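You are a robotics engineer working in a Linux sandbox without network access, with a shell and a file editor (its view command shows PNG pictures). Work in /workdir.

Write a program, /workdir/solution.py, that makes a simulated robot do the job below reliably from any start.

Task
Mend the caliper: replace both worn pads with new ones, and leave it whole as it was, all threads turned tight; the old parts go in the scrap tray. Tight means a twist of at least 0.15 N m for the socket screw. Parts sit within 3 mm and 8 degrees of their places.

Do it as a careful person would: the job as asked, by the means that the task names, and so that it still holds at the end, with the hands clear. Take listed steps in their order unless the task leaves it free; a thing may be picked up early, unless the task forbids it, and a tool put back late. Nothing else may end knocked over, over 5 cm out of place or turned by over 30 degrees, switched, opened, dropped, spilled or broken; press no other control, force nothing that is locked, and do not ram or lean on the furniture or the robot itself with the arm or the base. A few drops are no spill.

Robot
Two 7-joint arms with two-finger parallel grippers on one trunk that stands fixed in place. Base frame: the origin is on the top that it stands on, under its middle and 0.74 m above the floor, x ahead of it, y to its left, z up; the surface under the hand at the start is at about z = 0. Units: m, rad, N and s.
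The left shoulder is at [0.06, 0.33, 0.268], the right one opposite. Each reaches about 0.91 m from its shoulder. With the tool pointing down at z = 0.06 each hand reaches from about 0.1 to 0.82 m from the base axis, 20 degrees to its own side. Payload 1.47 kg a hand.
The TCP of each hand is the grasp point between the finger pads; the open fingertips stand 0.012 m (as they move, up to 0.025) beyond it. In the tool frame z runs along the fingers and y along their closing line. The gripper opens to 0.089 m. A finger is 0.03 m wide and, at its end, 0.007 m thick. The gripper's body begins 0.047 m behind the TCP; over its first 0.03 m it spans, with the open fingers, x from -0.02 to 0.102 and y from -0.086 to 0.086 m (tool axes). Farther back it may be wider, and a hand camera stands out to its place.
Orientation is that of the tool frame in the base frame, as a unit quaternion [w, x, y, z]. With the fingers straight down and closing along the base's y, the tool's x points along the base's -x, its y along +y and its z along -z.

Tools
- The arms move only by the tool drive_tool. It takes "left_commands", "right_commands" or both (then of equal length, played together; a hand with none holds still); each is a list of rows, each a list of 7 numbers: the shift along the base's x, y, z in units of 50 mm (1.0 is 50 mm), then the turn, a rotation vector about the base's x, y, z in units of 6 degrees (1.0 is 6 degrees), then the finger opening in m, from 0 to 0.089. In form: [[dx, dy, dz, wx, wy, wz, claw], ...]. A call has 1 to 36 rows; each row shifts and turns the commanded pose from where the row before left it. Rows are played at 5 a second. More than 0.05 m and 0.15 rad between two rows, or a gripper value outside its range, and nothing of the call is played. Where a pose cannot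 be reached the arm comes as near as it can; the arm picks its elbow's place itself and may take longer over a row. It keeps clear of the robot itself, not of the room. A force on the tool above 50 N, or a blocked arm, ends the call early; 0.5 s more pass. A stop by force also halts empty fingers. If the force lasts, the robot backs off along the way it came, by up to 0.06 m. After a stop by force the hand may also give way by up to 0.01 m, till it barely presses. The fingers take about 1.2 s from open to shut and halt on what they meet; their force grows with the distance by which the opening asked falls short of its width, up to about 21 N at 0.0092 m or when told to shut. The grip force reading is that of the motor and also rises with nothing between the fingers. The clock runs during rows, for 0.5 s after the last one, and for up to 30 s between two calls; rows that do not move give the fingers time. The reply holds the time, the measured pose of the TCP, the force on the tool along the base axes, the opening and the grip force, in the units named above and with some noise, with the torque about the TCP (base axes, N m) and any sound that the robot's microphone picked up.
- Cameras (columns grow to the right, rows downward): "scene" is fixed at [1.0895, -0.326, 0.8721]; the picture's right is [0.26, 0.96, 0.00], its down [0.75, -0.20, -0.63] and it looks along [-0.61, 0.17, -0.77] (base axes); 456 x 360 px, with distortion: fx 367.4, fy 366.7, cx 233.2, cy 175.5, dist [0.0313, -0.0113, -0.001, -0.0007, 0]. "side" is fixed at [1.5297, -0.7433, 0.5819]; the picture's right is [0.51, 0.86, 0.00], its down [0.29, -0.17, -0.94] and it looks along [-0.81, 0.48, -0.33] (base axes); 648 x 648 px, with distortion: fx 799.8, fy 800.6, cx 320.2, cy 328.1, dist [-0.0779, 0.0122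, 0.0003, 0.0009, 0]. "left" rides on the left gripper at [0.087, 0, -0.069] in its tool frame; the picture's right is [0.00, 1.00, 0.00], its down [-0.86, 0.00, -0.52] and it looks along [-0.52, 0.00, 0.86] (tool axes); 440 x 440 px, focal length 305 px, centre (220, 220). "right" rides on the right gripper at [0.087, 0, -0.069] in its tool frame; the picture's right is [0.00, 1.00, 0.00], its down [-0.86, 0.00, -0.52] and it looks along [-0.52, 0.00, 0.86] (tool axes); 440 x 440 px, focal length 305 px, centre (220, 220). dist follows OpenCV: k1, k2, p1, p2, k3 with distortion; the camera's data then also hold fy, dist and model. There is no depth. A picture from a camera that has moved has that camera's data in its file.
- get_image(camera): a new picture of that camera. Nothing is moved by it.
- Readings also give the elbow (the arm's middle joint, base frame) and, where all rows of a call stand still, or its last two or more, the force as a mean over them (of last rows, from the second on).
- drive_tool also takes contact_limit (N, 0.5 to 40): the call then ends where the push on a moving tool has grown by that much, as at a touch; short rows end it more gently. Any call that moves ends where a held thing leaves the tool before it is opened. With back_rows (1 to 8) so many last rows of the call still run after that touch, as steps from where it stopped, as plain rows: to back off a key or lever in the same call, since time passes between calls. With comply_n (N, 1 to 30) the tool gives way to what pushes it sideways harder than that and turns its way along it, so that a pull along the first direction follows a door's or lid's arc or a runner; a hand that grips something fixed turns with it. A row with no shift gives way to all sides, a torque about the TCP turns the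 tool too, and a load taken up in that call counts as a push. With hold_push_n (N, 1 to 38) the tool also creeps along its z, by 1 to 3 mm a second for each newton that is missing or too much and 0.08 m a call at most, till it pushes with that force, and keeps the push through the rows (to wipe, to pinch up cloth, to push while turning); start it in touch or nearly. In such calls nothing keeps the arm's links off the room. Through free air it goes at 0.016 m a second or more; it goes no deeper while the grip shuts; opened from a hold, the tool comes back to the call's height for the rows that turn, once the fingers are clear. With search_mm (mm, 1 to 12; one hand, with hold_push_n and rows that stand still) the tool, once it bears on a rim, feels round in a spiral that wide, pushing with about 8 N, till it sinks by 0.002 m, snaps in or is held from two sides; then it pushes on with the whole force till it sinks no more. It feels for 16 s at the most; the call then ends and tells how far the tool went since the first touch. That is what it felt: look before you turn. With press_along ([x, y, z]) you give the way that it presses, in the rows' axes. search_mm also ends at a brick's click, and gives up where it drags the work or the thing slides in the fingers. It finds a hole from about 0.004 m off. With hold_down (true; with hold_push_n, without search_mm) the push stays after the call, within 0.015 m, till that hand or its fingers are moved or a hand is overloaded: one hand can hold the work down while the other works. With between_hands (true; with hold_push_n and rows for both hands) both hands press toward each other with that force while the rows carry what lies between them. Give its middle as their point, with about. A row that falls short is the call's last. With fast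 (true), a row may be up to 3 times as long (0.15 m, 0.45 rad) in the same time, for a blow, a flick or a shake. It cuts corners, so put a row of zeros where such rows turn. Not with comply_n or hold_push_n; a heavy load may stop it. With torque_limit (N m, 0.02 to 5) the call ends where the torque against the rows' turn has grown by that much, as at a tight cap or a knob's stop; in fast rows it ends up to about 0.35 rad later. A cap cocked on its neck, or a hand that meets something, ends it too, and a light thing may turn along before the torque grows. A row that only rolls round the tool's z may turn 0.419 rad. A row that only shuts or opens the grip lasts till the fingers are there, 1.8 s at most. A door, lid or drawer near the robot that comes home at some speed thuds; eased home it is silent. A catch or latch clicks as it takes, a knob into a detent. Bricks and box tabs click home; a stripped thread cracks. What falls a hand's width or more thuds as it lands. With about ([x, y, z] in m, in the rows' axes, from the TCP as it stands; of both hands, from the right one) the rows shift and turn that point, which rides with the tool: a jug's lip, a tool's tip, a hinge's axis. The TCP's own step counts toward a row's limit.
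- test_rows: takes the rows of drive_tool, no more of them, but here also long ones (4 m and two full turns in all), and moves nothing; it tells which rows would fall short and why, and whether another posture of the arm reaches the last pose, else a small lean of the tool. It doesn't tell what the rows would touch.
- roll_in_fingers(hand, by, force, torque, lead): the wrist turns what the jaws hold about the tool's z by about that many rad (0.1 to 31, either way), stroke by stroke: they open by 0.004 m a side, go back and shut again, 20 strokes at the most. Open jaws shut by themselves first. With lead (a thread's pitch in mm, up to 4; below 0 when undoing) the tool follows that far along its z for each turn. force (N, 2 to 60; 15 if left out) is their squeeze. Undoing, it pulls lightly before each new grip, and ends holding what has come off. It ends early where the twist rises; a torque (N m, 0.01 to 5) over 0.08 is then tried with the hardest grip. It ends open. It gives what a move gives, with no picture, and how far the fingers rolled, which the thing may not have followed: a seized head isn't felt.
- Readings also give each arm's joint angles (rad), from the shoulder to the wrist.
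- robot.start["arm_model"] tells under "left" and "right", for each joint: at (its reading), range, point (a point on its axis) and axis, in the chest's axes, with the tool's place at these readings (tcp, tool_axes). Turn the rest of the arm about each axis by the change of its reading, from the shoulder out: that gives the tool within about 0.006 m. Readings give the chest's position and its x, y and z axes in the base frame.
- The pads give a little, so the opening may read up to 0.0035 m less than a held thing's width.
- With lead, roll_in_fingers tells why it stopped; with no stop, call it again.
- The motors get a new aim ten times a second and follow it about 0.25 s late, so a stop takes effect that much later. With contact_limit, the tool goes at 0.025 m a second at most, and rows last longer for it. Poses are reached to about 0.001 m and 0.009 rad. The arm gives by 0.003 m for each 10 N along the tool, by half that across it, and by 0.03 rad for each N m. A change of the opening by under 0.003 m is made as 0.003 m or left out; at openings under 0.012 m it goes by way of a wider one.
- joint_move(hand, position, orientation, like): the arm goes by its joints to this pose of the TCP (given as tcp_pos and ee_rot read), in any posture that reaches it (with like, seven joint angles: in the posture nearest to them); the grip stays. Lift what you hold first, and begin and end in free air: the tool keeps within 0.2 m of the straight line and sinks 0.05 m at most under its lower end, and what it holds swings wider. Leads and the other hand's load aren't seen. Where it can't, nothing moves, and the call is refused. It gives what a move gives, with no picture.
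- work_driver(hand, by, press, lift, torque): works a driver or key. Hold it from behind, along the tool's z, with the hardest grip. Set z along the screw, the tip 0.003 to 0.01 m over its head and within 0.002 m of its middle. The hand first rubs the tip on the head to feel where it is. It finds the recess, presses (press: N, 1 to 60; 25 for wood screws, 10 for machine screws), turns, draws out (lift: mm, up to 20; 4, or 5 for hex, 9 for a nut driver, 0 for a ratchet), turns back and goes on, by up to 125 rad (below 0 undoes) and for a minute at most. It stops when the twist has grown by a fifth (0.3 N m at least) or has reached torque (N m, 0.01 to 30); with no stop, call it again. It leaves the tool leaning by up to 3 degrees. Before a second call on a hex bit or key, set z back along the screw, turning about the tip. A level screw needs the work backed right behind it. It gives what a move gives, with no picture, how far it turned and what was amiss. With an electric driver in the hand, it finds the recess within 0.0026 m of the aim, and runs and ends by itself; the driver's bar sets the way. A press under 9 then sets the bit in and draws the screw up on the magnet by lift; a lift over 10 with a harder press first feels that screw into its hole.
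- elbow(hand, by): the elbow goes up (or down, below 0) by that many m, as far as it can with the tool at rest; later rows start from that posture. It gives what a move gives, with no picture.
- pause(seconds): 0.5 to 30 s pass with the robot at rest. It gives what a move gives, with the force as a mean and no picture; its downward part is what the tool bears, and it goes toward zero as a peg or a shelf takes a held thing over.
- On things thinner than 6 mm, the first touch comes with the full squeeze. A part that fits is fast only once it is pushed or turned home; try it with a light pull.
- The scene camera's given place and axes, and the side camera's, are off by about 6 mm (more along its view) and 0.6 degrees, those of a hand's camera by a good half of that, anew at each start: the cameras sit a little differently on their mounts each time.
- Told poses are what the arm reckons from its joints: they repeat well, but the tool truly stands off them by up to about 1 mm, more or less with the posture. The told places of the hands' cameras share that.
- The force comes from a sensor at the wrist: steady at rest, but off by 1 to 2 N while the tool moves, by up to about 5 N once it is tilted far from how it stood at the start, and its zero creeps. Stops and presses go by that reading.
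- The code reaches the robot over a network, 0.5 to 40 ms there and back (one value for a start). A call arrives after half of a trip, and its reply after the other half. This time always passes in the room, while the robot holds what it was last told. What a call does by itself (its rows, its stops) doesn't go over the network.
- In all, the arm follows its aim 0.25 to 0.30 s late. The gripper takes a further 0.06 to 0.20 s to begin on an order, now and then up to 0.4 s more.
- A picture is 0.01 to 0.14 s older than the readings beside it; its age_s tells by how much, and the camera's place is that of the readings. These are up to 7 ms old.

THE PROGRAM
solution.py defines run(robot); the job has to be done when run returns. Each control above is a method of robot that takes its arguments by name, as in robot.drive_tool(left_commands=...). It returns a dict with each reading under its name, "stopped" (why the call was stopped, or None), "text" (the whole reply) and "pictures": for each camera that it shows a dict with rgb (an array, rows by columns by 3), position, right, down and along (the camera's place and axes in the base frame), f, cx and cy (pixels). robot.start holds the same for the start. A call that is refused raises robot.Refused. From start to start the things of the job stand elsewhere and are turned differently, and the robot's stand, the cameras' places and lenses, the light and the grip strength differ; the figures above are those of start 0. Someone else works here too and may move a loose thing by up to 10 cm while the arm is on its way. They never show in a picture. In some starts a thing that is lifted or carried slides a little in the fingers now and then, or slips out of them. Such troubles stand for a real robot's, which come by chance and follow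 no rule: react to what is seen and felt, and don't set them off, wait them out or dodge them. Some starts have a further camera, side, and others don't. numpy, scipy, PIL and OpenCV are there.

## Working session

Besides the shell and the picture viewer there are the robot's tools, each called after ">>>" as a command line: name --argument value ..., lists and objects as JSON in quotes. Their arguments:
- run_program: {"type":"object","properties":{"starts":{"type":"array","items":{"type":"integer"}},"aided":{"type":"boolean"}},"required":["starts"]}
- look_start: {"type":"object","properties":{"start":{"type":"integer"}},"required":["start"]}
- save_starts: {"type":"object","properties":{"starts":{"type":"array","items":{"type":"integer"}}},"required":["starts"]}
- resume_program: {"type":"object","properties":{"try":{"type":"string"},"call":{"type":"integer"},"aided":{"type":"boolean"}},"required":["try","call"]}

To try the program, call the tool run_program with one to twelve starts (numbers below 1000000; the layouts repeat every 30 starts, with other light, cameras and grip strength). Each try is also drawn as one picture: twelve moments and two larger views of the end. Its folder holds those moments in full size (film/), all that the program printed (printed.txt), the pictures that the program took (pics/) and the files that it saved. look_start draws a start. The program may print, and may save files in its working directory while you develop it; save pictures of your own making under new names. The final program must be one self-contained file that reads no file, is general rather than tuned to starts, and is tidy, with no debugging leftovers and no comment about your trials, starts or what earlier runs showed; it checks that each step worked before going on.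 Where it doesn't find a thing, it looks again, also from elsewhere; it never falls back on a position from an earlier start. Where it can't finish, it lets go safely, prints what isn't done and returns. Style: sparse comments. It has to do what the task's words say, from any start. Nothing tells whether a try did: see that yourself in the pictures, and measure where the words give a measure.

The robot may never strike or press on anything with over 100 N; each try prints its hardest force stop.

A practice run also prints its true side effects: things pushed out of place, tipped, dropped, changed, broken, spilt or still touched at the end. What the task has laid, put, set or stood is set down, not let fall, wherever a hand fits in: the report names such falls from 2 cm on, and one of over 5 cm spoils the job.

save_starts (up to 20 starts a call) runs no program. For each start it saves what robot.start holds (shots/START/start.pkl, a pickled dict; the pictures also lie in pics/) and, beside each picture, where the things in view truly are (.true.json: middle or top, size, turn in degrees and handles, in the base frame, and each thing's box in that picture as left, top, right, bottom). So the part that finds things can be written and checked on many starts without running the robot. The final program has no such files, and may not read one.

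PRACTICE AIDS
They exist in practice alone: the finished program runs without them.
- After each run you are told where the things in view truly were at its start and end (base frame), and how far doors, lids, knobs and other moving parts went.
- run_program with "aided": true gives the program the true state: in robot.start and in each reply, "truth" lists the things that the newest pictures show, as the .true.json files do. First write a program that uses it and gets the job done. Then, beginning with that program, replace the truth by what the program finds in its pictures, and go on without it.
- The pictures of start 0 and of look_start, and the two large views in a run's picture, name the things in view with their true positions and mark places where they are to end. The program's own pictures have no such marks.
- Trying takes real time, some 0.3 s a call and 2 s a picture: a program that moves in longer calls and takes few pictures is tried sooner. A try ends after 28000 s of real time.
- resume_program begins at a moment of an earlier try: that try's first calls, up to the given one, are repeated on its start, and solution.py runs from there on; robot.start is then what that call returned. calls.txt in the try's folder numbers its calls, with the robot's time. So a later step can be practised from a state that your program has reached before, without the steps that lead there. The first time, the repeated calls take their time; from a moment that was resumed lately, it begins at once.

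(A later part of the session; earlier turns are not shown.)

```bash
cd /workdir && cat src/10_head.py src/20_shapes.py
```

```text
"""Replaces both brake pads of a caliper: screws, bar, springs and pads out, then all back in."""
import copy
import itertools
from collections import namedtuple
from contextlib import suppress
from functools import cache, cached_property, partial

import cv2
import numpy as np
from scipy.optimize import least_squares
from scipy.spatial.transform import Rotation

X, Y, Z = np.eye(3)
MM = 0.001
rad = np.radians
norm = np.linalg.norm


# ---------------------------------------------------------------- poses

def turn(vector):
    return cv2.Rodrigues(np.asarray(vector, float))[0]


def turn_of(R):
    return Rotation.from_matrix(R[:3, :3]).as_rotvec()


def pose(p=(0, 0, 0), R=None):
    T = np.eye(4)
    T[:3, 3] = p
    if R is not None:
        T[:3, :3] = R
    return T


def spin(vector):
    return pose(R=turn(vector))


def flat(x, y, yaw, z=0.0):
    return pose((x, y, z), turn(Z * yaw))


def inv(T):
    return pose(-T[:3, :3].T @ T[:3, 3], T[:3, :3].T)


def at(T, points):
    return np.asarray(points, float) @ T[:3, :3].T + T[:3, 3]


def yaw_of(T):
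    return np.arctan2(T[1, 0], T[0, 0])


def wrap(angle):
    return (angle + np.pi) % (2 * np.pi) - np.pi


def nudged(T, twist):
    """T shifted by twist[:3] and turned by twist[3:] about its own origin, in the outer axes."""
    return pose(T[:3, 3] + twist[:3], turn(twist[3:]) @ T[:3, :3])


def gap_between(A, B):
    return np.r_[B[:3, 3] - A[:3, 3], turn_of(B[:3, :3] @ A[:3, :3].T)]


def raised(T, height):
    return pose(Z * height) @ T


def upright(T):
    return T[2, 2] > np.cos(rad(12))


DOWN = np.diag([-1.0, 1.0, -1.0, 1.0])
CORNERS = np.array(list(itertools.product((-1, 1), repeat=3)))


def box(x0, x1, y0, y1, z0, z1):
    """A box from its bounds in mm, as (pose of its middle, half sizes)."""
    lo, hi = np.array([x0, y0, z0]) * MM, np.array([x1, y1, z1]) * MM
    return pose((lo + hi) / 2), np.abs(hi - lo) / 2


def placed(T, boxes):
    return [(T @ B, half) for B, half in boxes]


def grown(boxes, margin):
    return [(B, half + margin) for B, half in boxes]


def in_boxes(boxes, points):
    """The points in each box's own frame (box, axis, point), and the boxes' half sizes."""
    frames, halves = (np.array(column) for column in zip(*boxes))
    back = frames[:, :3, :3].transpose(0, 2, 1)
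    return back @ np.transpose(points) - back @ frames[:, :3, 3:], halves[..., None]


def clearance(balls, boxes):
    """The least gap between any of the balls (x, y, z, radius) and any of the boxes."""
    points, halves = in_boxes(boxes, balls[:, :3])
    d = np.abs(points) - halves
    return (norm(np.maximum(d, 0), axis=1) + np.minimum(d.max(1), 0) - balls[:, 3]).min()


def hidden(eye, points, boxes):
    """Which points lie behind one of the boxes, seen from eye."""
    local, halves = in_boxes(boxes, np.vstack([eye, points]))
    eye, rays = local[..., :1], local[..., 1:] - local[..., :1] + 1e-12
    halves = np.maximum(halves - 0.6 * MM, 0.1 * MM)
    a, b = (-halves - eye) / rays, (halves - eye) / rays
    near, far = np.minimum(a, b).max(1), np.maximum(a, b).min(1)
    return ((near < far) & (near < 1) & (far > 0)).any(0)


# ---------------------------------------------------------------- shapes (mm)

def line(a, b, count, aside=0.0):
    """Points on a straight edge, each with the edge's direction and how far aside it shows, from wherever it is seen."""
    a, b = np.array(a, float), np.array(b, float)
    along = (b - a) / norm(b - a)
    return np.c_[np.linspace(a + 1.2 * along, b - 1.2 * along, count), np.tile(np.r_[along, aside], (count, 1))]


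def rod(bottom, top, radius, count):
    return np.vstack([line((0, 0, bottom), (0, 0, top), count, aside) for aside in (-radius, radius)])


def outline(corners, counts):
    return np.vstack([line(a, b, n) for a, b, n in zip(corners, corners[1:], counts) if n])


def frame(x, y, z, nx, ny):
    return outline([(-x, -y, z), (x, -y, z), (x, y, z), (-x, y, z), (-x, -y, z)], (nx, ny, nx, ny))


def ring(x, y, z, radius, count=16):
    c, s = np.cos(np.arange(count) * 2 * np.pi / count), np.sin(np.arange(count) * 2 * np.pi / count)
    return np.c_[x + radius * c, y + radius * s, z + 0 * c, -s, c, 0 * c, 0 * c]


def mirrored(axes, *edges):
    edges = np.vstack(edges)
    for axis in axes:
        edges = np.vstack([edges, edges * (1 - 2 * (np.arange(7) % 3 == 'xy'.index(axis)))])
    return edges


def twinned(axes, *blocks):
    blocks = list(blocks)
    for k in (2 * 'xy'.index(axis) for axis in axes):
        blocks += [b[:k] + (-b[k + 1], -b[k]) + b[k + 2:] for b in blocks if b[k] != -b[k + 1]]
    return blocks


# bounds of hue (degrees), saturation and brightness against the bench's
TINTS = {
    'red': ((-8, 10), (0.42, 2), (0.15, 9)),
    'orange': ((13, 26), (0.55, 2), (0.5, 9)),
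    'yellow': ((38, 56), (0.45, 2), (0.6, 9)),
    'wood': ((25, 37), (0.3, 0.65), (0.3, 9)),
    'brown': ((11, 25), (0.42, 0.75), (0.15, 1.05)),
    'blue': ((212, 240), (0.35, 2), (0.12, 9)),
    'slate': ((195, 235), (0.08, 0.4), (0.15, 0.8)),
    'black': ((-99, 399), (-1, 0.3), (-1, 0.62)),
    'white': ((-99, 399), (-1, 0.14), (1.1, 9)),
}
TINT = {name: k for k, name in enumerate(TINTS)}


class Shape:
    """Boxes for clearance and hiding, sharp edges for fitting and coloured dots for searching."""

    def __init__(self, blocks, edges, pitch=8.0):
        self.boxes = [box(*b[:6]) for b in blocks]
        self.edges = np.vstack(edges) * [MM, MM, MM, 1, 1, 1, MM]
        self.corners = np.vstack([at(B, CORNERS * half) for B, half in self.boxes])
        self.middle = (self.corners.min(0) + self.corners.max(0)) / 2
        dots = [np.zeros((0, 4))]
        for b in (b for b in blocks if len(b) > 6):
            lo, hi = np.array(b[0:6:2], float), np.array(b[1:6:2], float)
            counts = np.maximum(np.round((hi - lo) / pitch), 1).astype(int)
            grid = [l + (h - l) * (np.arange(n) + 0.5) / n for l, h, n in zip(lo, hi, counts)]
            for axis, bound in itertools.product(range(3), (lo, hi)):
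                face = grid[:axis] + [[bound[axis]]] + grid[axis + 1:]
                dots.append(list(itertools.product(*face, [TINT[b[6]]])))
        dots = np.vstack(dots)
        self.dots, self.tints = dots[:, :3] * MM, dots[:, 3].astype(int)

    def joined(self, other, T):
        """This shape with another one standing at T in it."""
        both = copy.copy(self)
        both.boxes = self.boxes + placed(T, other.boxes)
        moved = np.c_[at(T, other.edges[:, :3]), other.edges[:, 3:6] @ T[:3, :3].T, other.edges[:, 6]]
        both.edges = np.vstack([self.edges, moved])
        both.dots, both.tints = np.vstack([self.dots, at(T, other.dots)]), np.r_[self.tints, other.tints]
        return both

    def lying(self, angle):
        """The pose in which it rests with its middle over the origin, tipped about its x by that many degrees."""
        T = spin(X * rad(angle)) @ pose(-self.middle)
        return raised(T, -at(T, self.corners)[:, 2].min())


def pad_shape(tint, lining):
    """Origin under the middle of the back plate; the lining faces +y."""
    plate = outline([(0, 2.5, 68), (15, 2.5, 68), (15, 2.5, 52), (52, 2.5, 52), (52, 2.5, 0), (0, 2.5, 0)],
                    (5, 4, 10, 12, 10))
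    return Shape(
        [(-52, 52, -2.5, 2.5, 0, 52, tint), (-15, 15, -2.5, 2.5, 52, 68, tint), (-42, 42, 2.5, lining, 3, 49)],
        [mirrored('xy', plate),
         mirrored('x', outline([(1, lining, 49), (42.2, lining, 49), (42.2, lining, 3), (1, lining, 3)], (8, 6, 4)))], 5.0)


# x runs along the pads and y along the bar; the origin is on the bench
CALIPER = Shape(
    twinned('xy', (-127, 127, -80, 80, 0, 6, 'slate'), (-96, 96, -58, 58, 6, 36, 'slate'),
            (-81, 81, 30, 49, 30, 84.5, 'red'), (55, 81, -30, 30, 30, 84.5, 'red'),
            (20, 52, 49, 68, 42, 74, 'red'), (-17, 17, 45, 76, 45, 108.8, 'red'),
            (14, 17, 45, 76, 108.8, 114.6), (-17, 17, 73, 76, 108.8, 114.6),
            (43.2, 54.6, -20.3, 20.3, 40, 85.3), (-43, 43, -9, 9, 30, 72), (66, 76, 33, 43, 84, 100)),
    [mirrored('x', outline([(43.2, -20.3, 85.3), (54.6, -20.3, 85.3), (54.6, 20.3, 85.3), (43.2, 20.3, 85.3),
                            (43.2, -20.3, 85.3)], (5, 14, 5, 14)), line((81.7, -36, 84.1), (81.7, 36, 84.1), 16)),
     mirrored('xy', line((20, 49.5, 84.1), (68, 49.5, 84.1), 10), line((17, 46, 114.6), (17, 74, 114.6), 10)),
     mirrored('y', line((-50, 29.7, 85.1), (50, 29.7, 85.1), 20), line((-13, 76, 114.6), (13, 76, 114.6), 10),
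              ring(0, 58, 108.8, 4.7))], 14.0)
BAR = Shape(
    twinned('y', (-12, 12, -71, 71, 0, 11.3, 'black'), (-12, 12, -32, 32, 11.3, 19.5, 'black'),
            (-12, 12, 32, 37, 11.3, 15.4)),
    [mirrored('xy', outline([(0, 32.1, 19.5), (12, 32.1, 19.5), (12, 0, 19.5)], (4, 10)),
              outline([(0, 42, 11.3), (12, 42, 11.3), (12, 71, 11.3), (0, 71, 11.3)], (4, 8, 4)),
              outline([(12, 0, 0), (12, 71, 0), (0, 71, 0)], (12, 4)))])
SCREW = Shape(
    [(-4.6, 4.6, -4.6, 4.6, 0, 8), (-1, 1, -6.4, 6.4, 0, 8), (-2.8, 2.8, -2.8, 2.8, -20, 0)],
    [ring(0, 0, 8, 6.4, 20), ring(0, 0, 0, 6.4, 12), rod(0, 8, 6.4, 3), rod(-20, 0, 3.9, 8)])
SPRING = Shape(
    twinned('x', (-17.6, 17.6, -5.2, 5.2, 0, 18), (17.6, 40, -6.6, 6.6, -0.4, 1.2)),
    [frame(17.6, 5.25, 18, 10, 4), mirrored('y', line((-17, 5.25, 0), (17, 5.25, 0), 6)),
     mirrored('xy', outline([(17.6, 5.25, 18), (17.6, 5.25, 1.2), (17.6, 6.6, 1.2), (40.1, 6.6, 1.2), (40.1, 0, 1.2)],
                            (5, 0, 7, 3)))])
WORN_PAD, NEW_PAD = pad_shape('brown', 7.5), pad_shape('blue', 13.8)
# origin at the tip; the handle lies along x
KEY = Shape(
    [(-34.5, 34.5, -5, 5, 79, 90), (-31, 31, -8.8, 8.8, 79, 90, 'yellow'), (-31, 31, -5, 5, 75, 95, 'yellow'),
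     (-2.6, 2.6, -2.6, 2.6, 0, 75)],
    [frame(31.3, 5.05, 95, 18, 6), rod(1, 60, 3.25, 14),
     mirrored('y', line((-31, 9, 90.4), (31, 9, 90.4), 16), line((-31, 9, 78.7), (31, 9, 78.7), 10),
              line((-31, 5, 74.6), (31, 5, 74.6), 10)),
     mirrored('x', line((35, -5, 90.4), (35, 5, 90.4), 6), line((35, -5, 78.7), (35, 5, 78.7), 6),
              line((3, -2.3, 0), (3, 2.3, 0), 6))], 6.0)
HOLDER = Shape(
    [(-65.8, 65.8, -24.9, 24.9, 0, 35.8, 'wood')],
    [frame(65.9, 25, 35.8, 20, 10), frame(65.9, 25, 0, 12, 6),
     ring(-35, 0, 35.8, 5.1, 12), ring(11.4, 0, 35.8, 5.4, 12), ring(47.2, 0, 35.8, 5.4, 12)], 12.0)
RACK = Shape(
    twinned('xy', (-66, 66, 34.7, 48, 0, 25.8, 'wood'), (-66, 66, -14.7, 14.7, 0, 25.8, 'wood'),
            (54.3, 66, 14.7, 34.7, 0, 25.8, 'wood'), (-66, 66, -48, 48, 0, 5.8)),
    [frame(66.1, 48.1, 25.8, 20, 16), frame(66.1, 48.1, 0, 12, 10),
     mirrored('y', frame(54.3, 10, 25.8, 14, 5) + [0, 24.7, 0, 0, 0, 0, 0])], 12.0)
TRAY = Shape(
    twinned('xy', (-85, 85, -85, 85, 0, 4, 'orange'), (-85, 85, 80, 85, 4, 30, 'orange'),
            (80, 85, -80, 80, 4, 30, 'orange')),
    [frame(85, 85, 30, 20, 20), frame(85, 85, 0, 12, 12)], 22.0)
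BOARD = Shape(
    [(-210, 210, 0, 4, 0, 302), (-190, -115, 0, 0, 158, 178, 'red'), (-75, 25, 0, 0, 25, 52, 'red'),
     (72, 88, 0, 0, 25, 95, 'red'), (165, 180, 0, 0, 25, 95, 'red'), (30, 200, 0, 0, 275, 295, 'white'),
     (-200, 200, 0, 0, 132, 148, 'white'), (42, 66, 0, 0, 10, 120, 'white'), (186, 206, 0, 0, 10, 120, 'white')],
    [outline([(-210, 0, 0), (210, 0, 0), (210, 0, 302), (-210, 0, 302), (-210, 0, 0)], (30, 24, 30, 24))], 14.0)
LEAFLET = Shape([(-210, 210, -92, 96, 0, 2), (-3, 3, -20, 80, 0, 120)],
                [line((-210, -92, 0), (210, -92, 0), 2)]).joined(
    BOARD, pose((0, -0.096, 0.003), turn(X * -0.524)))

BAR_SEAT = pose((0, 0, 0.109))
SCREWS_IN_BAR = [pose((0, s * 0.058, 0.011)) for s in (-1, 1)]
SCREW_SEATS = [raised(BAR_SEAT @ T, 0.0075) for T in SCREWS_IN_BAR]
LOOSE_HEADS = [box(*b) for b in twinned('y', (-8, 8, 50, 66, 11, 30))]
SPRING_SEATS = [pose((0, s * 0.0241, 0.09)) for s in (-1, 1)]
PAD_SEATS = [flat(0, -0.0243, 0, 0.038), flat(0, 0.0243, np.pi, 0.038)]
NEW_PAD_SEATS = [T @ pose(Y * -0.4 * MM) for T in PAD_SEATS]
PADS_IN_RACK = [pose((0, s * 0.0247 - 0.00625, 0.0058), turn(X * -0.075)) for s in (-1, 1)]
KEY_IN_HOLDER = flat(-0.035, 0, np.pi / 2, 0.006)
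```

```bash
cd /workdir && cat src/30_vision.py src/40_arm.py
```

```text
# ---------------------------------------------------------------- pictures

def camera_pose(picture):
    u, _, vt = np.linalg.svd(np.c_[picture['right'], picture['down'], picture['along']])
    return pose(picture['position'], u @ vt)


class View:
    """One picture with its camera's pose and the boxes of the hand that may hide things in it."""

    def __init__(self, picture, mount=np.eye(4), blinds=()):
        self.rgb = np.asarray(picture['rgb'])[..., :3]
        self.told = camera_pose(picture)
        self.camera = self.told @ mount
        self.focal = float(picture['f']), float(picture.get('fy', picture['f']))
        self.centre = float(picture['cx']) - 0.5, float(picture['cy']) - 0.5
        self.dist = [float(k) for k in picture.get('dist', (0, 0))[:2]]
        self.size = np.array(self.rgb.shape[1::-1])
        self.blinds = list(blinds)
        self.tone = cv2.GaussianBlur(np.sqrt(self.rgb.astype(np.float32) / 255 + 0.02), (0, 0), 0.7)

    def pixels(self, x, y, z):
        """Columns and rows of points given in the camera's frame."""
        z = np.maximum(z, 1e-3)
        x, y = np.clip(x / z, -1.5, 1.5), np.clip(y / z, -1.5, 1.5)
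        if any(self.dist):
            r2 = x * x + y * y
            bulge = 1 + r2 * (self.dist[0] + self.dist[1] * r2)
            x, y = x * bulge, y * bulge
        return x * self.focal[0] + self.centre[0], y * self.focal[1] + self.centre[1]

    def project(self, points, camera=None):
        return np.transpose(self.pixels(*at(inv(self.camera if camera is None else camera), points).T))

    def inside(self, uv, rim=3):
        return ((uv > rim) & (uv < self.size - 1 - rim)).all(-1)

    def read(self, maps, layers, points, shifts):
        """For each shift of the points, the values of their layers there and which of them are in the picture."""
        to_camera, (width, height) = inv(self.camera), self.size.tolist()
        u, v = self.pixels(*(np.float32(at(to_camera, points).T[:, None])
                             + np.float32(to_camera[:3, :3] @ shifts.T)[..., None]))
        inside = (u > 1) & (u < width - 2) & (v > 1) & (v < height - 2)
        cells = ((v + 0.5).astype(np.int32) + np.int32(layers * height)) * width + (u + 0.5).astype(np.int32)
        return maps.take(cells, mode='clip'), inside

    @cached_property
    def tint_maps(self):
        """For each tint, how well each pixel suits it, from 0 to 255."""
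        rgb = cv2.GaussianBlur(self.rgb.astype(np.float32), (0, 0), 0.8) + 2
        plain = (rgb.max(2) < 1.35 * rgb.min(2)) & (rgb.mean(2) > 60)
        rgb = rgb / np.median(rgb[plain] if plain.any() else rgb.reshape(-1, 3), axis=0)
        hue, *rest = cv2.split(cv2.cvtColor(rgb.astype(np.float32), cv2.COLOR_RGB2HSV))
        planes = [(hue + 60) % 360 - 60] + rest
        return np.array([np.uint8(255 * np.prod([np.clip(np.minimum(plane - lo, hi - plane) / blur + 0.5, 0, 1)
                                                 for plane, (lo, hi), blur in zip(planes, bounds, (6, 0.1, 0.15))], 0))
                         for bounds in TINTS.values()])

    @cached_property
    def edge_maps(self):
        """For eight directions, the distance in eighths of a pixel to an edge that runs across it."""
        gx, gy = (cv2.Sobel(self.tone, -1, *d, scale=1 / 8) for d in ((1, 0), (0, 1)))
        xx, xy, yy = (gx * gx).sum(2), (gx * gy).sum(2), (gy * gy).sum(2)
        strength, angle = np.sqrt(xx + yy), 0.5 * np.arctan2(2 * xy, xx - yy)
        v, u = np.indices(strength.shape, np.float32)
        sides = [cv2.remap(strength, u + s * np.cos(angle), v + s * np.sin(angle), cv2.INTER_LINEAR) for s in (-1, 1)]
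        crest = (strength >= np.maximum(*sides)) & (strength > 0.014)
        edges = [crest & (np.abs(np.cos(angle - k * np.pi / 8)) > np.cos(0.3)) for k in range(8)]
        return np.array([np.uint8(np.minimum(cv2.distanceTransform(np.uint8(~edge), cv2.DIST_L2, 3), 31) * 8 + 0.5)
                         for edge in edges])

    def without(self, boxes):
        """This view with all clues wiped out where the boxes show."""
        mask, view = np.zeros(self.rgb.shape[:2], np.uint8), copy.copy(self)
        for B, half in boxes:
            cv2.fillConvexPoly(mask, cv2.convexHull(np.int32(self.project(at(B, CORNERS * half)))), 255)
        view.tint_maps, view.edge_maps = self.tint_maps & ~mask, self.edge_maps | mask
        return view

    def edges_of(self, shape, T, others):
        """The shape's edge points that show, with their pixels and the normals there."""
        points, ways = at(T, shape.edges[:, :3]), shape.edges[:, 3:6] @ T[:3, :3].T
        sides = np.cross(ways, points - self.camera[:3, 3])
        points = points + sides * shape.edges[:, 6:] / (norm(sides, axis=1, keepdims=True) + 1e-9)
        shows = ~hidden(self.camera[:3, 3], points, placed(T, shape.boxes) + others + self.blinds)
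        uv = self.project(points[shows])
        along = self.project(points[shows] + ways[shows] * MM) - uv
        normals = along[:, ::-1] * [-1, 1] / (norm(along, axis=1, keepdims=True) + 1e-9)
        return points[shows], uv, normals

    def edge_offsets(self, uv, normals, radius):
        """How far along each normal the likeliest edge lies, and a weight for it."""
        steps = np.arange(-radius - 1, radius + 1.01, 0.25)
        probe = (uv[:, None] + normals[:, None] * steps[:, None]).astype(np.float32)
        tone = cv2.remap(self.tone, probe[..., 0], probe[..., 1], cv2.INTER_CUBIC)
        rise, steps = norm(tone[:, 4:] - tone[:, :-4], axis=2), steps[3:-3]
        before, mid, after = rise[:, :-2], rise[:, 1:-1], rise[:, 2:]
        merit = (mid >= before) * (mid > after) * np.minimum(mid, 0.12) * np.exp(-0.85 * (steps / radius) ** 2)
        best = np.arange(len(uv)), merit.argmax(1)
        fine = 0.125 * (before - after)[best] / np.minimum((before - 2 * mid + after)[best], -1e-9)
        found = (merit[best] > 0) & (mid[best] > 0.015) & self.inside(uv)
        return steps[best[1]] + np.clip(fine, -0.25, 0.25), found * np.minimum(mid[best] / 0.06, 1)


def grid(a, b, span, step):
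    """Shifts on a square lattice in the plane of the directions a and b."""
    ticks = np.arange(-round(span / step), round(span / step) + 1) * step
    return (ticks[:, None, None] * a + ticks[:, None] * b).reshape(-1, 3)


def thinned(count, most):
    return np.linspace(0, count - 1, min(count, most)).astype(int)


def scan(shape, poses, shifts, views, others=(), blur=2 * MM):
    """The best of the poses, each tried with each shift, by edges and colours; with its score from 0 to 1."""
    best, middle = (-1, poses[0]), poses[0][:3, 3]
    views = [view for view in views if view.inside(view.project(middle), -250)]
    for T in poses:
        total, count = np.zeros((2, 2, len(shifts)))
        for view in views:
            points, _, normals = view.edges_of(shape, T, list(others))
            layers = np.round(np.arctan2(normals[:, 1], normals[:, 0]) / (np.pi / 8)).astype(int) % 8
            reach = np.clip(blur * view.focal[0] / norm(middle - view.camera[:3, 3]), 1, 8)
            clues = [(view.edge_maps, layers, points, np.exp(-0.5 * (np.arange(256) / 8 / reach) ** 2))]
            if len(shape.dots):
                dots = at(T, shape.dots)
                shows = ~hidden(view.camera[:3, 3], dots, placed(T, shape.boxes) + list(others) + view.blinds)
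                clues.append((view.tint_maps, shape.tints[shows], dots[shows], np.arange(256) / 255))
            for k, (maps, layers, points, worth) in enumerate(clues):
                some = thinned(len(points), 120)
                values, inside = view.read(maps, layers[some], points[some], shifts)
                total[k] += (np.float32(worth).take(values) * inside).sum(1)
                count[k] += inside.sum(1)
        scores = (total / (count + 12))[:2 if len(shape.dots) else 1].mean(0)
        if scores.max() > best[0]:
            best = scores.max(), pose(T[:3, 3] + shifts[scores.argmax()], T[:3, :3])
    return best


def refine(shape, T, views, spread, others=(), axes=None, radii=(4, 3, 2.5, 2, 1.5, 1.5)):
    """Fits the edges. The pose may move by about spread (3 shifts, 3 turns) in the frame axes.

    Gives the pose and the share of the edge points that lie on an edge."""
    axes = flat(*T[:2, 3], yaw_of(T), T[2, 3]) if axes is None else axes
    start, twist, share = T, np.zeros(6), 0.0
    for radius in radii:
        A, b, hits = [np.diag(1 / np.asarray(spread))], [-twist / spread], []
        for view in views:
            points, uv, normals = view.edges_of(shape, T, list(others))
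            if not view.inside(uv).any():
                continue
            offsets, weights = view.edge_offsets(uv, normals, radius)
            hits += list(((np.abs(offsets) < 0.9) & (weights > 0.3))[view.inside(uv)])
            ways = [np.tile(w, (len(uv), 1)) for w in axes[:3, :3].T]
            ways += [np.cross(w, points - axes[:3, 3]) for w in ways]
            slopes = np.array([((view.project(points + w * 1e-5) - uv) * normals).sum(1) / 1e-5 for w in ways]).T
            weights = np.sqrt(weights / (1 + (offsets / (0.35 * radius)) ** 2)) / 0.7
            A.append(slopes * weights[:, None])
            b.append(offsets * weights)
        twist = twist + np.linalg.lstsq(np.vstack(A), np.concatenate(b), rcond=None)[0]
        T = axes @ nudged(np.eye(4), twist) @ inv(axes) @ start
        share = sum(hits) / (len(hits) + 5)
    return T, share


def spread_of(x, y, z, rx, ry, rz):
    """A spread from mm and degrees."""
    return np.r_[np.array([x, y, z]) * MM, rad([rx, ry, rz])]


STANDING = spread_of(5, 5, 0.4, 0.15, 0.15, 4)


def yawed(T, angles):
    return [nudged(T, np.r_[0, 0, 0, 0, 0, a]) for a in rad(angles)]


def search(shape, poses, views, span, others=()):
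    """Finds a thing that stands on the bench within span of one of the poses."""
    _, T = scan(shape, poses, grid(X, Y, span, 6 * MM), views, others, 4 * MM)
    return scan(shape, yawed(T, np.arange(-8, 9, 2)), grid(X, Y, 7.5 * MM, 1.5 * MM), views, others, 1.2 * MM)


def sight(shape, T, view, spread, others):
    """Fits a shape near the pose T. Gives the pose and the share of its edges that match."""
    _, found = scan(shape, yawed(T, np.degrees(spread[5]) * np.array([0, -1, -0.5, 0.5, 1])),
                    grid(X, Y, 2 * spread[0], spread[0] / 3), [view], others, spread[0] / 3)
    kept, moved = (refine(shape, start, [view], spread, others, radii=(3, 2.5, 2, 1.5, 1.5)) for start in (T, found))
    return moved if moved[1] > kept[1] + 0.05 else kept


def climb(shape, T, views, others):
    """Fits a shape that may lie any way, from a rough pose. Gives the pose and the share of its edges that match."""
    cube = np.array(list(itertools.product(range(-2, 3), repeat=3)))
    for step in np.array([4, 4, 3, 3, 2, 2, 1.5, 1]) * MM:
        middle = pose(at(T, shape.middle))
        turns = [middle @ spin(way * step * 55) @ inv(middle) @ T for way in np.vstack([0 * X, X, Y, Z, -X, -Y, -Z])]
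        _, T = scan(shape, turns, cube * step, views, others, step * 0.8)
    return refine(shape, T, views, spread_of(2, 2, 2, 3, 3, 3), others, pose(at(T, shape.middle)))


def likely_spots(views, tint, height, width, centre, radius):
    """The places on the bench, within radius of centre, where most of a colour shows at that height."""
    x, y = np.meshgrid(*(np.arange(-radius, radius, 0.01) + c for c in centre[:2]))
    total, seen = np.zeros(x.shape), np.full(x.shape, 0.5)
    for view in views:
        values, inside = view.read(view.tint_maps, TINT[tint], np.c_[x.flat, y.flat, 0 * x.ravel()], Z[None] * height)
        total, seen = total + (values * inside).reshape(x.shape), seen + inside.reshape(x.shape)
    heat, spots = cv2.GaussianBlur(total / seen, (0, 0), width / 0.03), []
    heat[np.hypot(x - centre[0], y - centre[1]) > radius] = -1
    for _ in range(5):
        k = heat.argmax()
        spots.append((x.flat[k], y.flat[k]))
        heat[np.hypot(x - x.flat[k], y - y.flat[k]) < max(0.6 * width, 0.05)] = -1
    return spots


def mount_from(shape, T, views):
    """The hand camera's true pose against its told one, and the pose of the shape, from several views."""
    points = shape.edges[::4, :3]
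    targets = []
    for view in views:
        _, own = search(shape, yawed(T, (-10, 0, 10)), [view], 24 * MM)
        own, share = refine(shape, own, [view], spread_of(4, 4, 6, 1, 1, 2), axes=own @ pose(Z * 0.1),
                            radii=(5, 4, 3, 3, 2, 2, 1.5, 1.5))
        if share > 0.5:
            targets.append((view, view.project(at(own, points))))
    if len(targets) < 3:
        return None
    spread = np.r_[spread_of(4, 4, 5, 0.6, 0.6, 0.6), spread_of(30, 30, 0.3, 0.05, 0.05, 20)]

    def misses(x):
        mount, stand = nudged(np.eye(4), (x * spread)[:6]), nudged(T, (x * spread)[6:])
        return np.concatenate([x] + [0.2 * (view.project(at(stand, points), view.told @ mount) - uv).ravel()
                                     for view, uv in targets])

    x = least_squares(misses, np.zeros(12), loss='soft_l1').x
    if np.sqrt(np.mean(misses(x)[12:] ** 2)) / 0.2 > 1.2:
        return None
    return nudged(np.eye(4), (x * spread)[:6]), nudged(T, (x * spread)[6:])

# ---------------------------------------------------------------- the arm

class Trouble(Exception):
    """A step did not work."""


class Stuck(Trouble):
    """A part does not come out of its place."""


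class Unturned(Trouble):
    """A screw does not follow the key."""


OPEN = 0.089
ROBOT = [box(-55, 55, -55, 55, 0, 150), box(-70, 25, -25, 25, 150, 500), box(-140, 0, -25, 25, 500, 1000),
         box(-10, 130, 260, 400, 0, 330), box(-10, 130, -400, -260, 0, 330)]


def tip_at(opening):
    """How far the fingertips stand beyond the TCP."""
    return np.interp(opening, (0.025, 0.04, 0.06, 0.075, 0.089), (0.0253, 0.0243, 0.0214, 0.0177, 0.0125))


@cache
def hand_balls(opening):
    """Balls that fill the fingers, the gripper's body and the camera, in the tool frame."""
    side, tip = opening / 2 / MM, tip_at(opening) / MM
    finger = [(x, side + 3.3, tip - up, 3.2) for x in (-11.7, -6, 0, 6, 11.7) for up in (3.2, 8, 13)]
    finger += [(x, side + 6, tip - up, 6) for x in (-9, 0, 9) for up in (21, 29, 37)]
    finger += [(x, side + y, tip - up, r) for x in (-6, 6) for y, up, r in ((10, 46, 10), (17, 54, 10), (24, 62, 11))]
    finger += [(0, side / 2 + 32, -60, 20), (0, 25, -85, 32)]
    body = [(0, 0, -125, 52), (0, 0, -175, 47), (83, 0, -82, 30), (60, 0, -110, 28)]
    return np.array(finger + [(x, -y, z, r) for x, y, z, r in finger] + body) * MM


def finger_boxes(opening):
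    side, tip = opening / 2 / MM, tip_at(opening) / MM
    blocks = twinned('y', (-17, 17, side - 1.5, side + 9, tip - 45, tip + 1.5),
                     (-17, 17, side, side + 14, tip - 45, tip - 13), (-18, 18, side - 6, side + 40, -80, tip - 37))
    return [box(*b) for b in blocks]


def balls_at(T, balls):
    return np.c_[at(T, balls[:, :3]), balls[:, 3]]


class Arm:
    """One arm: its readings, its kinematics and its moves."""

    def __init__(self, robot, side):
        self.robot, self.side = robot, side
        model = robot.start['arm_model'][side]
        chest = pose(robot.start['chest position'], np.transpose(robot.start['chest axes']))
        self.zero, self.limits = np.array(model['at']), np.array(model['range'])
        self.points, self.axes = at(chest, model['point']), np.array(model['axis']) @ chest[:3, :3].T
        self.axes /= norm(self.axes, axis=1, keepdims=True)
        self.shoulder = self.points[1]
        self.mount = np.eye(4)
        self.note(robot.start)
        self.home, self.aim, self.claw = self.pose, self.pose, OPEN

    def note(self, reply):
        def reading(name):
            return np.array(reply[f'{self.side}_{name}'], float)

        self.pose = pose(reading('tcp_pos'), Rotation.from_quat(np.roll(reading('ee_rot'), -1)).as_matrix())
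        self.joints, self.opening = reading('joint angles'), float(reading('opening'))
        self.force = reading('mean force' if f'{self.side}_mean force' in reply else 'wrist_force')
        self.moment = reading('moment')
        self.stopped = reply['stopped']
        return reply

    def chain(self, joints):
        """The tool's pose and each joint's point and axis at these angles."""
        T, points, axes = np.eye(4), [], []
        for point, axis, angle in zip(self.points, self.axes, joints - self.zero):
            points.append(T[:3, :3] @ point + T[:3, 3])
            axes.append(T[:3, :3] @ axis)
            R = turn(axis * angle)
            T = T @ pose(point - R @ point, R)
        return T @ self.home, np.array(points), np.array(axes)

    def posture(self, T, seed=None, roll=2.7):
        """Joint angles for the pose T with the elbow up and room to every limit, or None."""
        wrist = at(T, -0.247 * Z) - self.shoulder
        if norm(wrist) > 0.73:
            return None
        if seed is None:
            heading = np.arctan2(wrist[1], wrist[0]) * self.axes[0, 2]
            for bend in (0.8, -0.9):
                seed = np.array([heading, 2 * norm(wrist) - 0.8, 0, 3.4 - 2.8 * norm(wrist), 0, bend, 0])
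                own, _, axes = self.chain(seed)
                seed[6] = yaw_of(inv(own) @ T) * (axes[6] @ own[:3, 2])
                joints = self.posture(T, seed, roll)
                if joints is not None:
                    break
            return joints
        joints = np.array(seed, float)
        for _ in range(30):
            own, points, axes = self.chain(joints)
            miss = gap_between(own, T) * [1, 1, 1, 0.3, 0.3, 0.3]
            J = np.vstack([np.cross(axes, own[:3, 3] - points).T, 0.3 * axes.T, 0.01 * np.eye(7)[2]])
            step = np.linalg.solve(J.T @ J + 1e-5 * np.eye(7), J.T @ np.r_[miss, -0.01 * joints[2]])
            joints += step / max(1, norm(step) / 0.5)
            if norm(step) < 0.005:
                break
        joints[6] = wrap(joints[6])
        lo, hi = self.limits.T + [[0.06], [-0.06]]
        good = norm(miss) < 0.002 and (joints > lo).all() and (joints < hi).all()
        return joints if good and abs(joints[6]) < roll and joints[3] > 0.7 else None

    def link_balls(self, joints):
        tool, points, axes = self.chain(joints)
        wrist, flange = points[4], at(tool, -0.247 * Z)
        root = wrist - axes[4] * (axes[4] @ (wrist - points[3]))
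        bracket = self.shoulder - np.sign(self.shoulder[1]) * axes[1] * 0.085
        out = (points[2] - self.shoulder) * 0.42
        way = [bracket, bracket + out, self.shoulder + out, points[2], points[3], root, wrist, flange]
        radii = (0.05, 0.05, 0.051, 0.078, 0.07, 0.058, 0.066)
        return tool, np.array([np.r_[a + (b - a) * k / 4, r] for a, b, r in zip(way, way[1:], radii) for k in range(5)])

    def jump(self, T, joints):
        """Goes by the joints to the pose T in the given posture."""
        middle = (self.joints + joints) / 2
        if norm(self.chain(middle)[0][:3, 3] - (self.pose + T)[:3, 3] / 2) > 0.17:
            self.jump(self.chain(middle)[0], middle)
            if self.stopped:
                return
        quaternion = np.roll(Rotation.from_matrix(T[:3, :3]).as_quat(), 1)
        try:
            self.note(self.robot.joint_move(hand=self.side, position=T[:3, 3].tolist(),
                                            orientation=quaternion.tolist(), like=list(map(float, joints))))
            self.aim = self.pose if self.stopped else T
        except self.robot.Refused:
            way = [self.aim] + [self.chain(between)[0] for between in np.linspace(self.joints, joints, 12)[1:-1]] + [T]
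            self.play([step for A, B in zip(way, way[1:]) for step in self.leg(A, B)])

    def play(self, steps, **options):
        """Plays steps, each a pose and an opening. True if nothing stopped them."""
        for first in range(0, len(steps), 36):
            poses, claws = zip(*steps[first:first + 36])
            rows = [(gap_between(A, B) / np.repeat([0.05, rad(6)], 3)).tolist() + [float(claw)]
                    for A, B, claw in zip((self.aim,) + poses, poses, claws)]
            self.note(self.robot.drive_tool(**{f'{self.side}_commands': rows}, **options))
            self.aim, self.claw = poses[-1], claws[-1]
            if self.stopped:
                self.aim = self.pose
                return False
        return True

    def leg(self, A, B, step=0.035, claw=None):
        """Steps on the straight way from A to B."""
        gap = gap_between(A, B)
        count = int(np.ceil(max(norm(gap[:3]) / step, norm(gap[3:]) / 0.14, 1e-6) - 1e-9))
        return [(nudged(A, gap * k / count), self.claw if claw is None else claw) for k in range(1, count + 1)]

    def roll(self, A, angle, step=0.4):
        """Steps that turn A about the upright through its TCP."""
        count = int(np.ceil(abs(angle) / step))
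        return [(nudged(A, np.r_[0, 0, 0, 0, 0, angle * k / count]), self.claw) for k in range(1, count + 1)]

    def move(self, T, step=0.035, claw=None, **options):
        return self.play(self.leg(self.aim, T, step, claw), **options)

    def grip(self, claw):
        return self.play([(self.aim, claw)] * 2)

    def rest(self):
        return self.play([(self.aim, self.claw)] * 3)

    def settle(self, T, point, within):
        """Trims the arm's pose until a point that rides with the tool is where T puts it."""
        for _ in range(4):
            miss = at(T, point) - at(self.pose, point)
            if norm(miss[:2]) < within or norm(miss) > 0.006:
                break
            trace('  settle', miss * 1000)
            self.aim = pose(at(self.pose, point) - at(self.aim, point)) @ self.aim
            self.play([(T, self.claw)] * 2)

    def view(self):
        picture = self.robot.get_image(camera=self.side)['pictures'][self.side]
        return View(picture, self.mount, placed(self.pose, finger_boxes(self.opening)))
```

```bash
cd /workdir && cat src/50_bench.py
```

```text
# ---------------------------------------------------------------- finding things and getting about

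class Thing:
    def __init__(self, name, shape, T, base=None):
        self.name, self.shape, self.pose, self.base = name, shape, T, base
        self.lost = False
        self.seats = [(base, inv(base.pose) @ T)] if base else []

    def root(self):
        return self.base.root() if self.base else self


def filled(shape, part, seats):
    for T in seats:
        shape = shape.joined(part, T)
    return shape


# how each thing looks at the start: shape, then the tint, height and width of its boldest patch, and its symmetry
FIRST_LOOKS = {
    'caliper': (CALIPER.joined(filled(BAR, SCREW, SCREWS_IN_BAR), BAR_SEAT), 'red', 0.08, 0.16, 180),
    'leaflet': (LEAFLET, 'red', 0.1, 0.3, 360),
    'tray': (TRAY, 'orange', 0.01, 0.17, 90),
    'holder': (HOLDER.joined(KEY, KEY_IN_HOLDER), 'yellow', 0.092, 0.05, 360),
    'rack': (filled(RACK, NEW_PAD, PADS_IN_RACK), 'blue', 0.05, 0.09, 360),
}
CAMERA_IN_TOOL = pose((0.087, 0, -0.069), turn(Y * -0.545) @ turn(Z * np.pi / 2))


class Bench:
    """What is known of the things on the bench, and the ways to look at them and to move among them."""

    def __init__(self, robot):
        self.robot = robot
        self.arms = [Arm(robot, side) for side in ('left', 'right')]
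        self.things, self.far, self.near = {}, [], []
        self.held, self.hold, self.grasp = None, None, None

    def add(self, name, shape, T, base=None):
        self.things[name] = Thing(name, shape, base.pose @ T if base else T, base)
        return self.things[name]

    def shift(self, thing, T):
        """Gives a thing a new pose; what sits in it goes along."""
        for other in self.things.values():
            if other.base is thing:
                self.shift(other, T @ inv(thing.pose) @ other.pose)
        thing.pose = T

    def boxes(self, *skip):
        """The boxes of all things but those to skip, the held one where the hand has it."""
        if self.held:
            self.held.pose = self.arm.pose @ self.hold
        return [b for t in self.things.values() if t not in skip and not t.lost for b in placed(t.pose, t.shape.boxes)]

    def obstacles(self):
        leaflet, bar = self.things.get('leaflet'), self.things.get('bar')
        wide = placed(leaflet.pose, leaflet.shape.boxes) if leaflet else [box(215, 1100, -900, 900, 0, 270)]
        heads = placed(bar.pose, LOOSE_HEADS) if bar and not bar.base and bar is not self.held else []
        return self.boxes(self.held, leaflet) + grown(wide, 0.008) + heads + [box(-500, 1500, -1200, 1200, -100, 0)]

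    def room(self, postures, opening, loaded=False):
        """The least gap between the arm, in any of the postures, and what stands around it."""
        hand = hand_balls(opening)
        if loaded and self.held:
            load = at(self.hold, self.held.shape.edges[::3, :3])
            hand = np.vstack([hand, np.c_[load, np.full(len(load), 0.004)]])
        tools, links = zip(*map(self.arm.link_balls, postures))
        hands, links = np.vstack([balls_at(T, hand) for T in tools]), np.vstack(links)
        return min(clearance(np.vstack([hands, links]), self.obstacles() + ROBOT[:3]), clearance(hands, ROBOT[3:]))

    def stations(self, T, joints):
        """Poses over T, each with its posture, from which a swing may start or at which it may end."""
        found = [(0, T, joints)]
        inward = (self.arm.shoulder - T[:3, 3]) * [1, 1, 0]
        for rise in (0.04, 0.08, 0.13, 0.2):
            for pull in (0, 0.4, 0.8):
                A = pose(Z * rise + inward / norm(inward) * rise * pull) @ T
                posture = self.arm.posture(A, joints, 3.0)
                if posture is not None:
                    found.append((rise, A, posture))
                    break
        return found

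    def route(self, T, opening):
        """A way to T: the pose to rise to, then the pose and posture to swing to. None if there is no clear one."""
        arm = self.arm
        goal = arm.posture(T, roll=2.9)
        if goal is None or self.room([goal], opening) < -0.004:
            return None
        if np.abs(goal - arm.joints).max() < 0.3 and self.room(np.linspace(arm.joints, goal, 4)[1:], opening, True) > 0:
            return arm.aim, None, None
        best = np.clip(self.room([arm.joints, goal], opening, True), -0.015, 0) - 0.002, None
        ends = itertools.product(self.stations(arm.aim, arm.joints), self.stations(T, goal))
        for (_, A, first), (_, B, last) in sorted(ends, key=lambda pair: pair[0][0] + pair[1][0]):
            swing = np.linspace(first, last, 24)
            heights = [arm.chain(joints)[0][2, 3] for joints in swing]
            if min(heights) > min(A[2, 3], B[2, 3]) - 0.04:
                room = self.room(np.vstack([swing, (arm.joints + first) / 2, (last + goal) / 2]), opening, True)
                if room > best[0] + 0.001:
                    best = room, (A, B, last)
                if room > 0.012:
                    break
        return best[1]

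    def travel(self, T, claw=None, route=None):
        """Takes the hand to T through free air: straight if that is near, else up, across by the joints and down."""
        arm = self.arm
        route = route or self.route(T, max(arm.opening, claw or 0))
        if route is None:
            raise Trouble('there is no clear way for the arm')
        A, B, last = route
        if A is not arm.aim:
            arm.move(A)
            self.check_move()
        if B is not None:
            arm.jump(B, last)
            self.check_move()
        if B is not T or claw not in (None, arm.claw):
            arm.move(T, claw=claw)
            self.check_move()
        if norm(arm.pose[:3, 3] - T[:3, 3]) > 0.008:
            arm.aim = arm.pose
            raise Trouble('the arm fell short of its place')

    def approach(self, T, by, claw=None):
        """Moves straight to T if that is close, else travels to the pose by first."""
        gap = gap_between(self.arm.aim, T)
        if norm(gap[:2]) > 0.04 or abs(gap[2]) > 0.07 or norm(gap[3:]) > 0.25:
            self.travel(by, claw)
        if norm(gap_between(self.arm.aim, T) / spread_of(1, 1, 1, 1, 1, 1)) > 1:
            self.arm.move(T)
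            self.check_move()

    def rise(self, height, step=0.035):
        """Takes the hand straight up to that height, if it is lower."""
        if height > self.arm.aim[2, 3]:
            self.arm.move(raised(self.arm.aim, height - self.arm.aim[2, 3]), step)
            self.check_move()

    def lose(self, part, reason):
        part.base, part.lost = None, True
        raise Trouble(f'the {part.name} {reason}')

    def check_hold(self):
        arm, part = self.arm, self.held
        if part and (arm.opening < max(self.grasp.width - 0.0045, MM) or 'left the tool' in (arm.stopped or '')):
            part.pose, self.held = arm.pose @ self.hold, None
            self.lose(part, 'has slipped out of the fingers')

    def check_move(self):
        self.check_hold()
        if self.arm.stopped:
            raise Trouble(f'the arm was stopped: {self.arm.stopped}')

    def look(self, target, distance, avoid=()):
        """A picture of a point from that distance, from a bearing unlike those of the views to avoid."""
        choices = []
        for yaw, tilt in itertools.product(rad(np.arange(0, 360, 30)), rad((0, 15, 30, -15))):
            T = flat(0, 0, yaw) @ DOWN @ spin(Y * tilt)
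            camera = T @ CAMERA_IN_TOOL
            T = pose(target - at(camera, np.array([0, -0.12, 1]) * distance)) @ T
            joints = self.arm.posture(T)
            if joints is not None:
                alike = sum(max(camera[:3, 0] @ view.camera[:3, 0], 0) for view in avoid)
                choices.append((0.3 * np.abs(joints - self.arm.joints).max() + abs(tilt - 0.3) + 2 * alike, T, joints))
        for _, T, joints in sorted(choices, key=lambda choice: choice[0]):
            route = self.room([joints], self.arm.opening, True) > 0.015 and self.route(T, self.arm.opening)
            if route:
                self.travel(T, route=route)
                return self.arm.view()
        return None

    def fixed_views(self):
        names = [name for name in self.robot.start['pictures'] if name not in ('left', 'right')]
        return [View(self.robot.get_image(camera=name)['pictures'][name]) for name in names]

    def guesses(self, name, views):
        """Poses on the bench that a thing may have, each with its score, the best first."""
        shape, tint, height, width, period = FIRST_LOOKS[name]
        step = max(0.009, width / 18)
        region = (self.things['caliper'].pose[:2, 3], 0.55) if self.things else ((0.6, 0), 0.8)
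        found = []
        for x, y in likely_spots(views, tint, height, width, *region):
            _, T = scan(shape, yawed(flat(x, y, 0), np.arange(0, period, 12)),
                        grid(X, Y, max(0.045, width * 0.45), step), views, blur=step)
            found.append(scan(shape, yawed(T, np.arange(-9, 10, 3)), grid(X, Y, 0.016, 0.004), views, blur=0.006))
        return sorted(found, key=lambda pair: -pair[0])

    def find_caliper(self):
        """Finds the caliper, picks the arm for it and parks the other one."""
        self.far = [View(picture) for picture in self.robot.start['pictures'].values()]
        for self.arm in self.arms:
            self.rise(0.42)
        score, T = self.guesses('caliper', self.far)[0]
        if score < 0.55:
            for self.arm in self.arms:
                self.far += filter(None, [self.look(np.array([0.45, self.arm.shoulder[1] * 0.8, 0]), 0.55)])
                self.park()
            self.far += self.fixed_views()
            score, T = self.guesses('caliper', self.far)[0]
        if score < 0.4:
            raise Trouble('the caliper is not to be seen')
        self.add('caliper', CALIPER, T)
        self.arm, worker = sorted(self.arms, key=lambda arm: -norm(arm.shoulder - T[:3, 3]))
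        self.park()
        self.arm = worker

    def overviews(self):
        """Yields the sets of views to search in: first those at hand, then more from round the caliper."""
        for k, (x, y) in enumerate(((0, 0), (0.27, 0), (-0.27, 0), (0, 0.27), (0, -0.27), (0.3, 0.25), (-0.3, -0.25))):
            if k >= len(self.near):
                self.near.append(self.look(at(self.things['caliper'].pose, (x, y, 0)), 0.55, [*filter(None, self.near)]))
                self.far += self.fixed_views() if k == 0 else []
            if k == len(self.near) - 1:
                yield [*filter(None, self.near)]
                yield [*filter(None, self.near)] + self.far

    def find_leaflet(self):
        for views in self.overviews():
            score, T = self.guesses('leaflet', views)[0]
            trace('leaflet', len(views), score, T[:2, 3], np.degrees(yaw_of(T)))
            if score > 0.6:
                return self.add('leaflet', LEAFLET, T)
        raise Trouble('the leaflet is not to be seen')

    def find(self, name):
        """Tries the likely places of a thing, each with a look from close by."""
        shape, tried = FIRST_LOOKS[name][0], []
        for views in self.overviews():
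            for score, T in self.guesses(name, views):
                if score < 0.5 or any(norm(T[:3, 3] - other) < 0.05 for other in tried):
                    continue
                tried.append(T[:3, 3])
                view = self.look(T[:3, 3], 0.33)
                if view:
                    _, T = search(shape, yawed(T, np.arange(0, 360, 10)), [view], 0.06, self.boxes())
                    fits = [sight(shape, way, view, STANDING, self.boxes()) for way in yawed(T, (0, 180))]
                    T, share = max(fits, key=lambda fit: fit[1])
                    trace('find', name, len(views), score, tried[-1], [round(float(f[1]), 2) for f in fits], T[:2, 3], np.degrees(yaw_of(T)))
                    if share > 0.55:
                        return self.add(name, shape, T)
        raise Trouble(f'the {name} is not to be seen')

    def park(self):
        side = np.sign(self.arm.shoulder[1])
        T = flat(0.2, side * 0.64, np.pi + side * 1.15, 0.45) @ DOWN
        if norm(self.arm.pose[:3, 3] - T[:3, 3]) > 0.2:
            self.arm.jump(T, self.arm.posture(T))
            self.check_move()

    def calibrate(self):
        """Finds how the hand camera sits on its mount, from views of the caliper all round."""
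        caliper, arm = self.things['caliper'], self.arm
        heading = np.arctan2(*(caliper.pose[:3, 3] - arm.shoulder)[1::-1])
        for height in (0.24, 0.22):
            way = 1 if arm.joints[6] * arm.axes[6, 2] > 0 else -1
            poses = [pose(caliper.pose[:3, 3]) @ flat(0, 0, heading) @ flat(0, y, np.pi + way * angle, height) @ DOWN
                     for y, angle in ((-0.04, 2.1), (0.04, 0.7), (-0.04, -0.7), (0.04, -2.1))]
            self.travel(poses[0])
            views = [arm.view()]
            for T in poses[1:]:
                steps = arm.roll(arm.aim, gap_between(arm.aim, T)[5])
                arm.play(steps + arm.leg(steps[-1][0], T) + [(T, arm.claw)])
                self.check_move()
                views.append(arm.view())
            result = mount_from(FIRST_LOOKS['caliper'][0], caliper.pose, views)
            if result:
                arm.mount, caliper.pose = result
                return
        raise Trouble('the hand camera could not be gauged')
```

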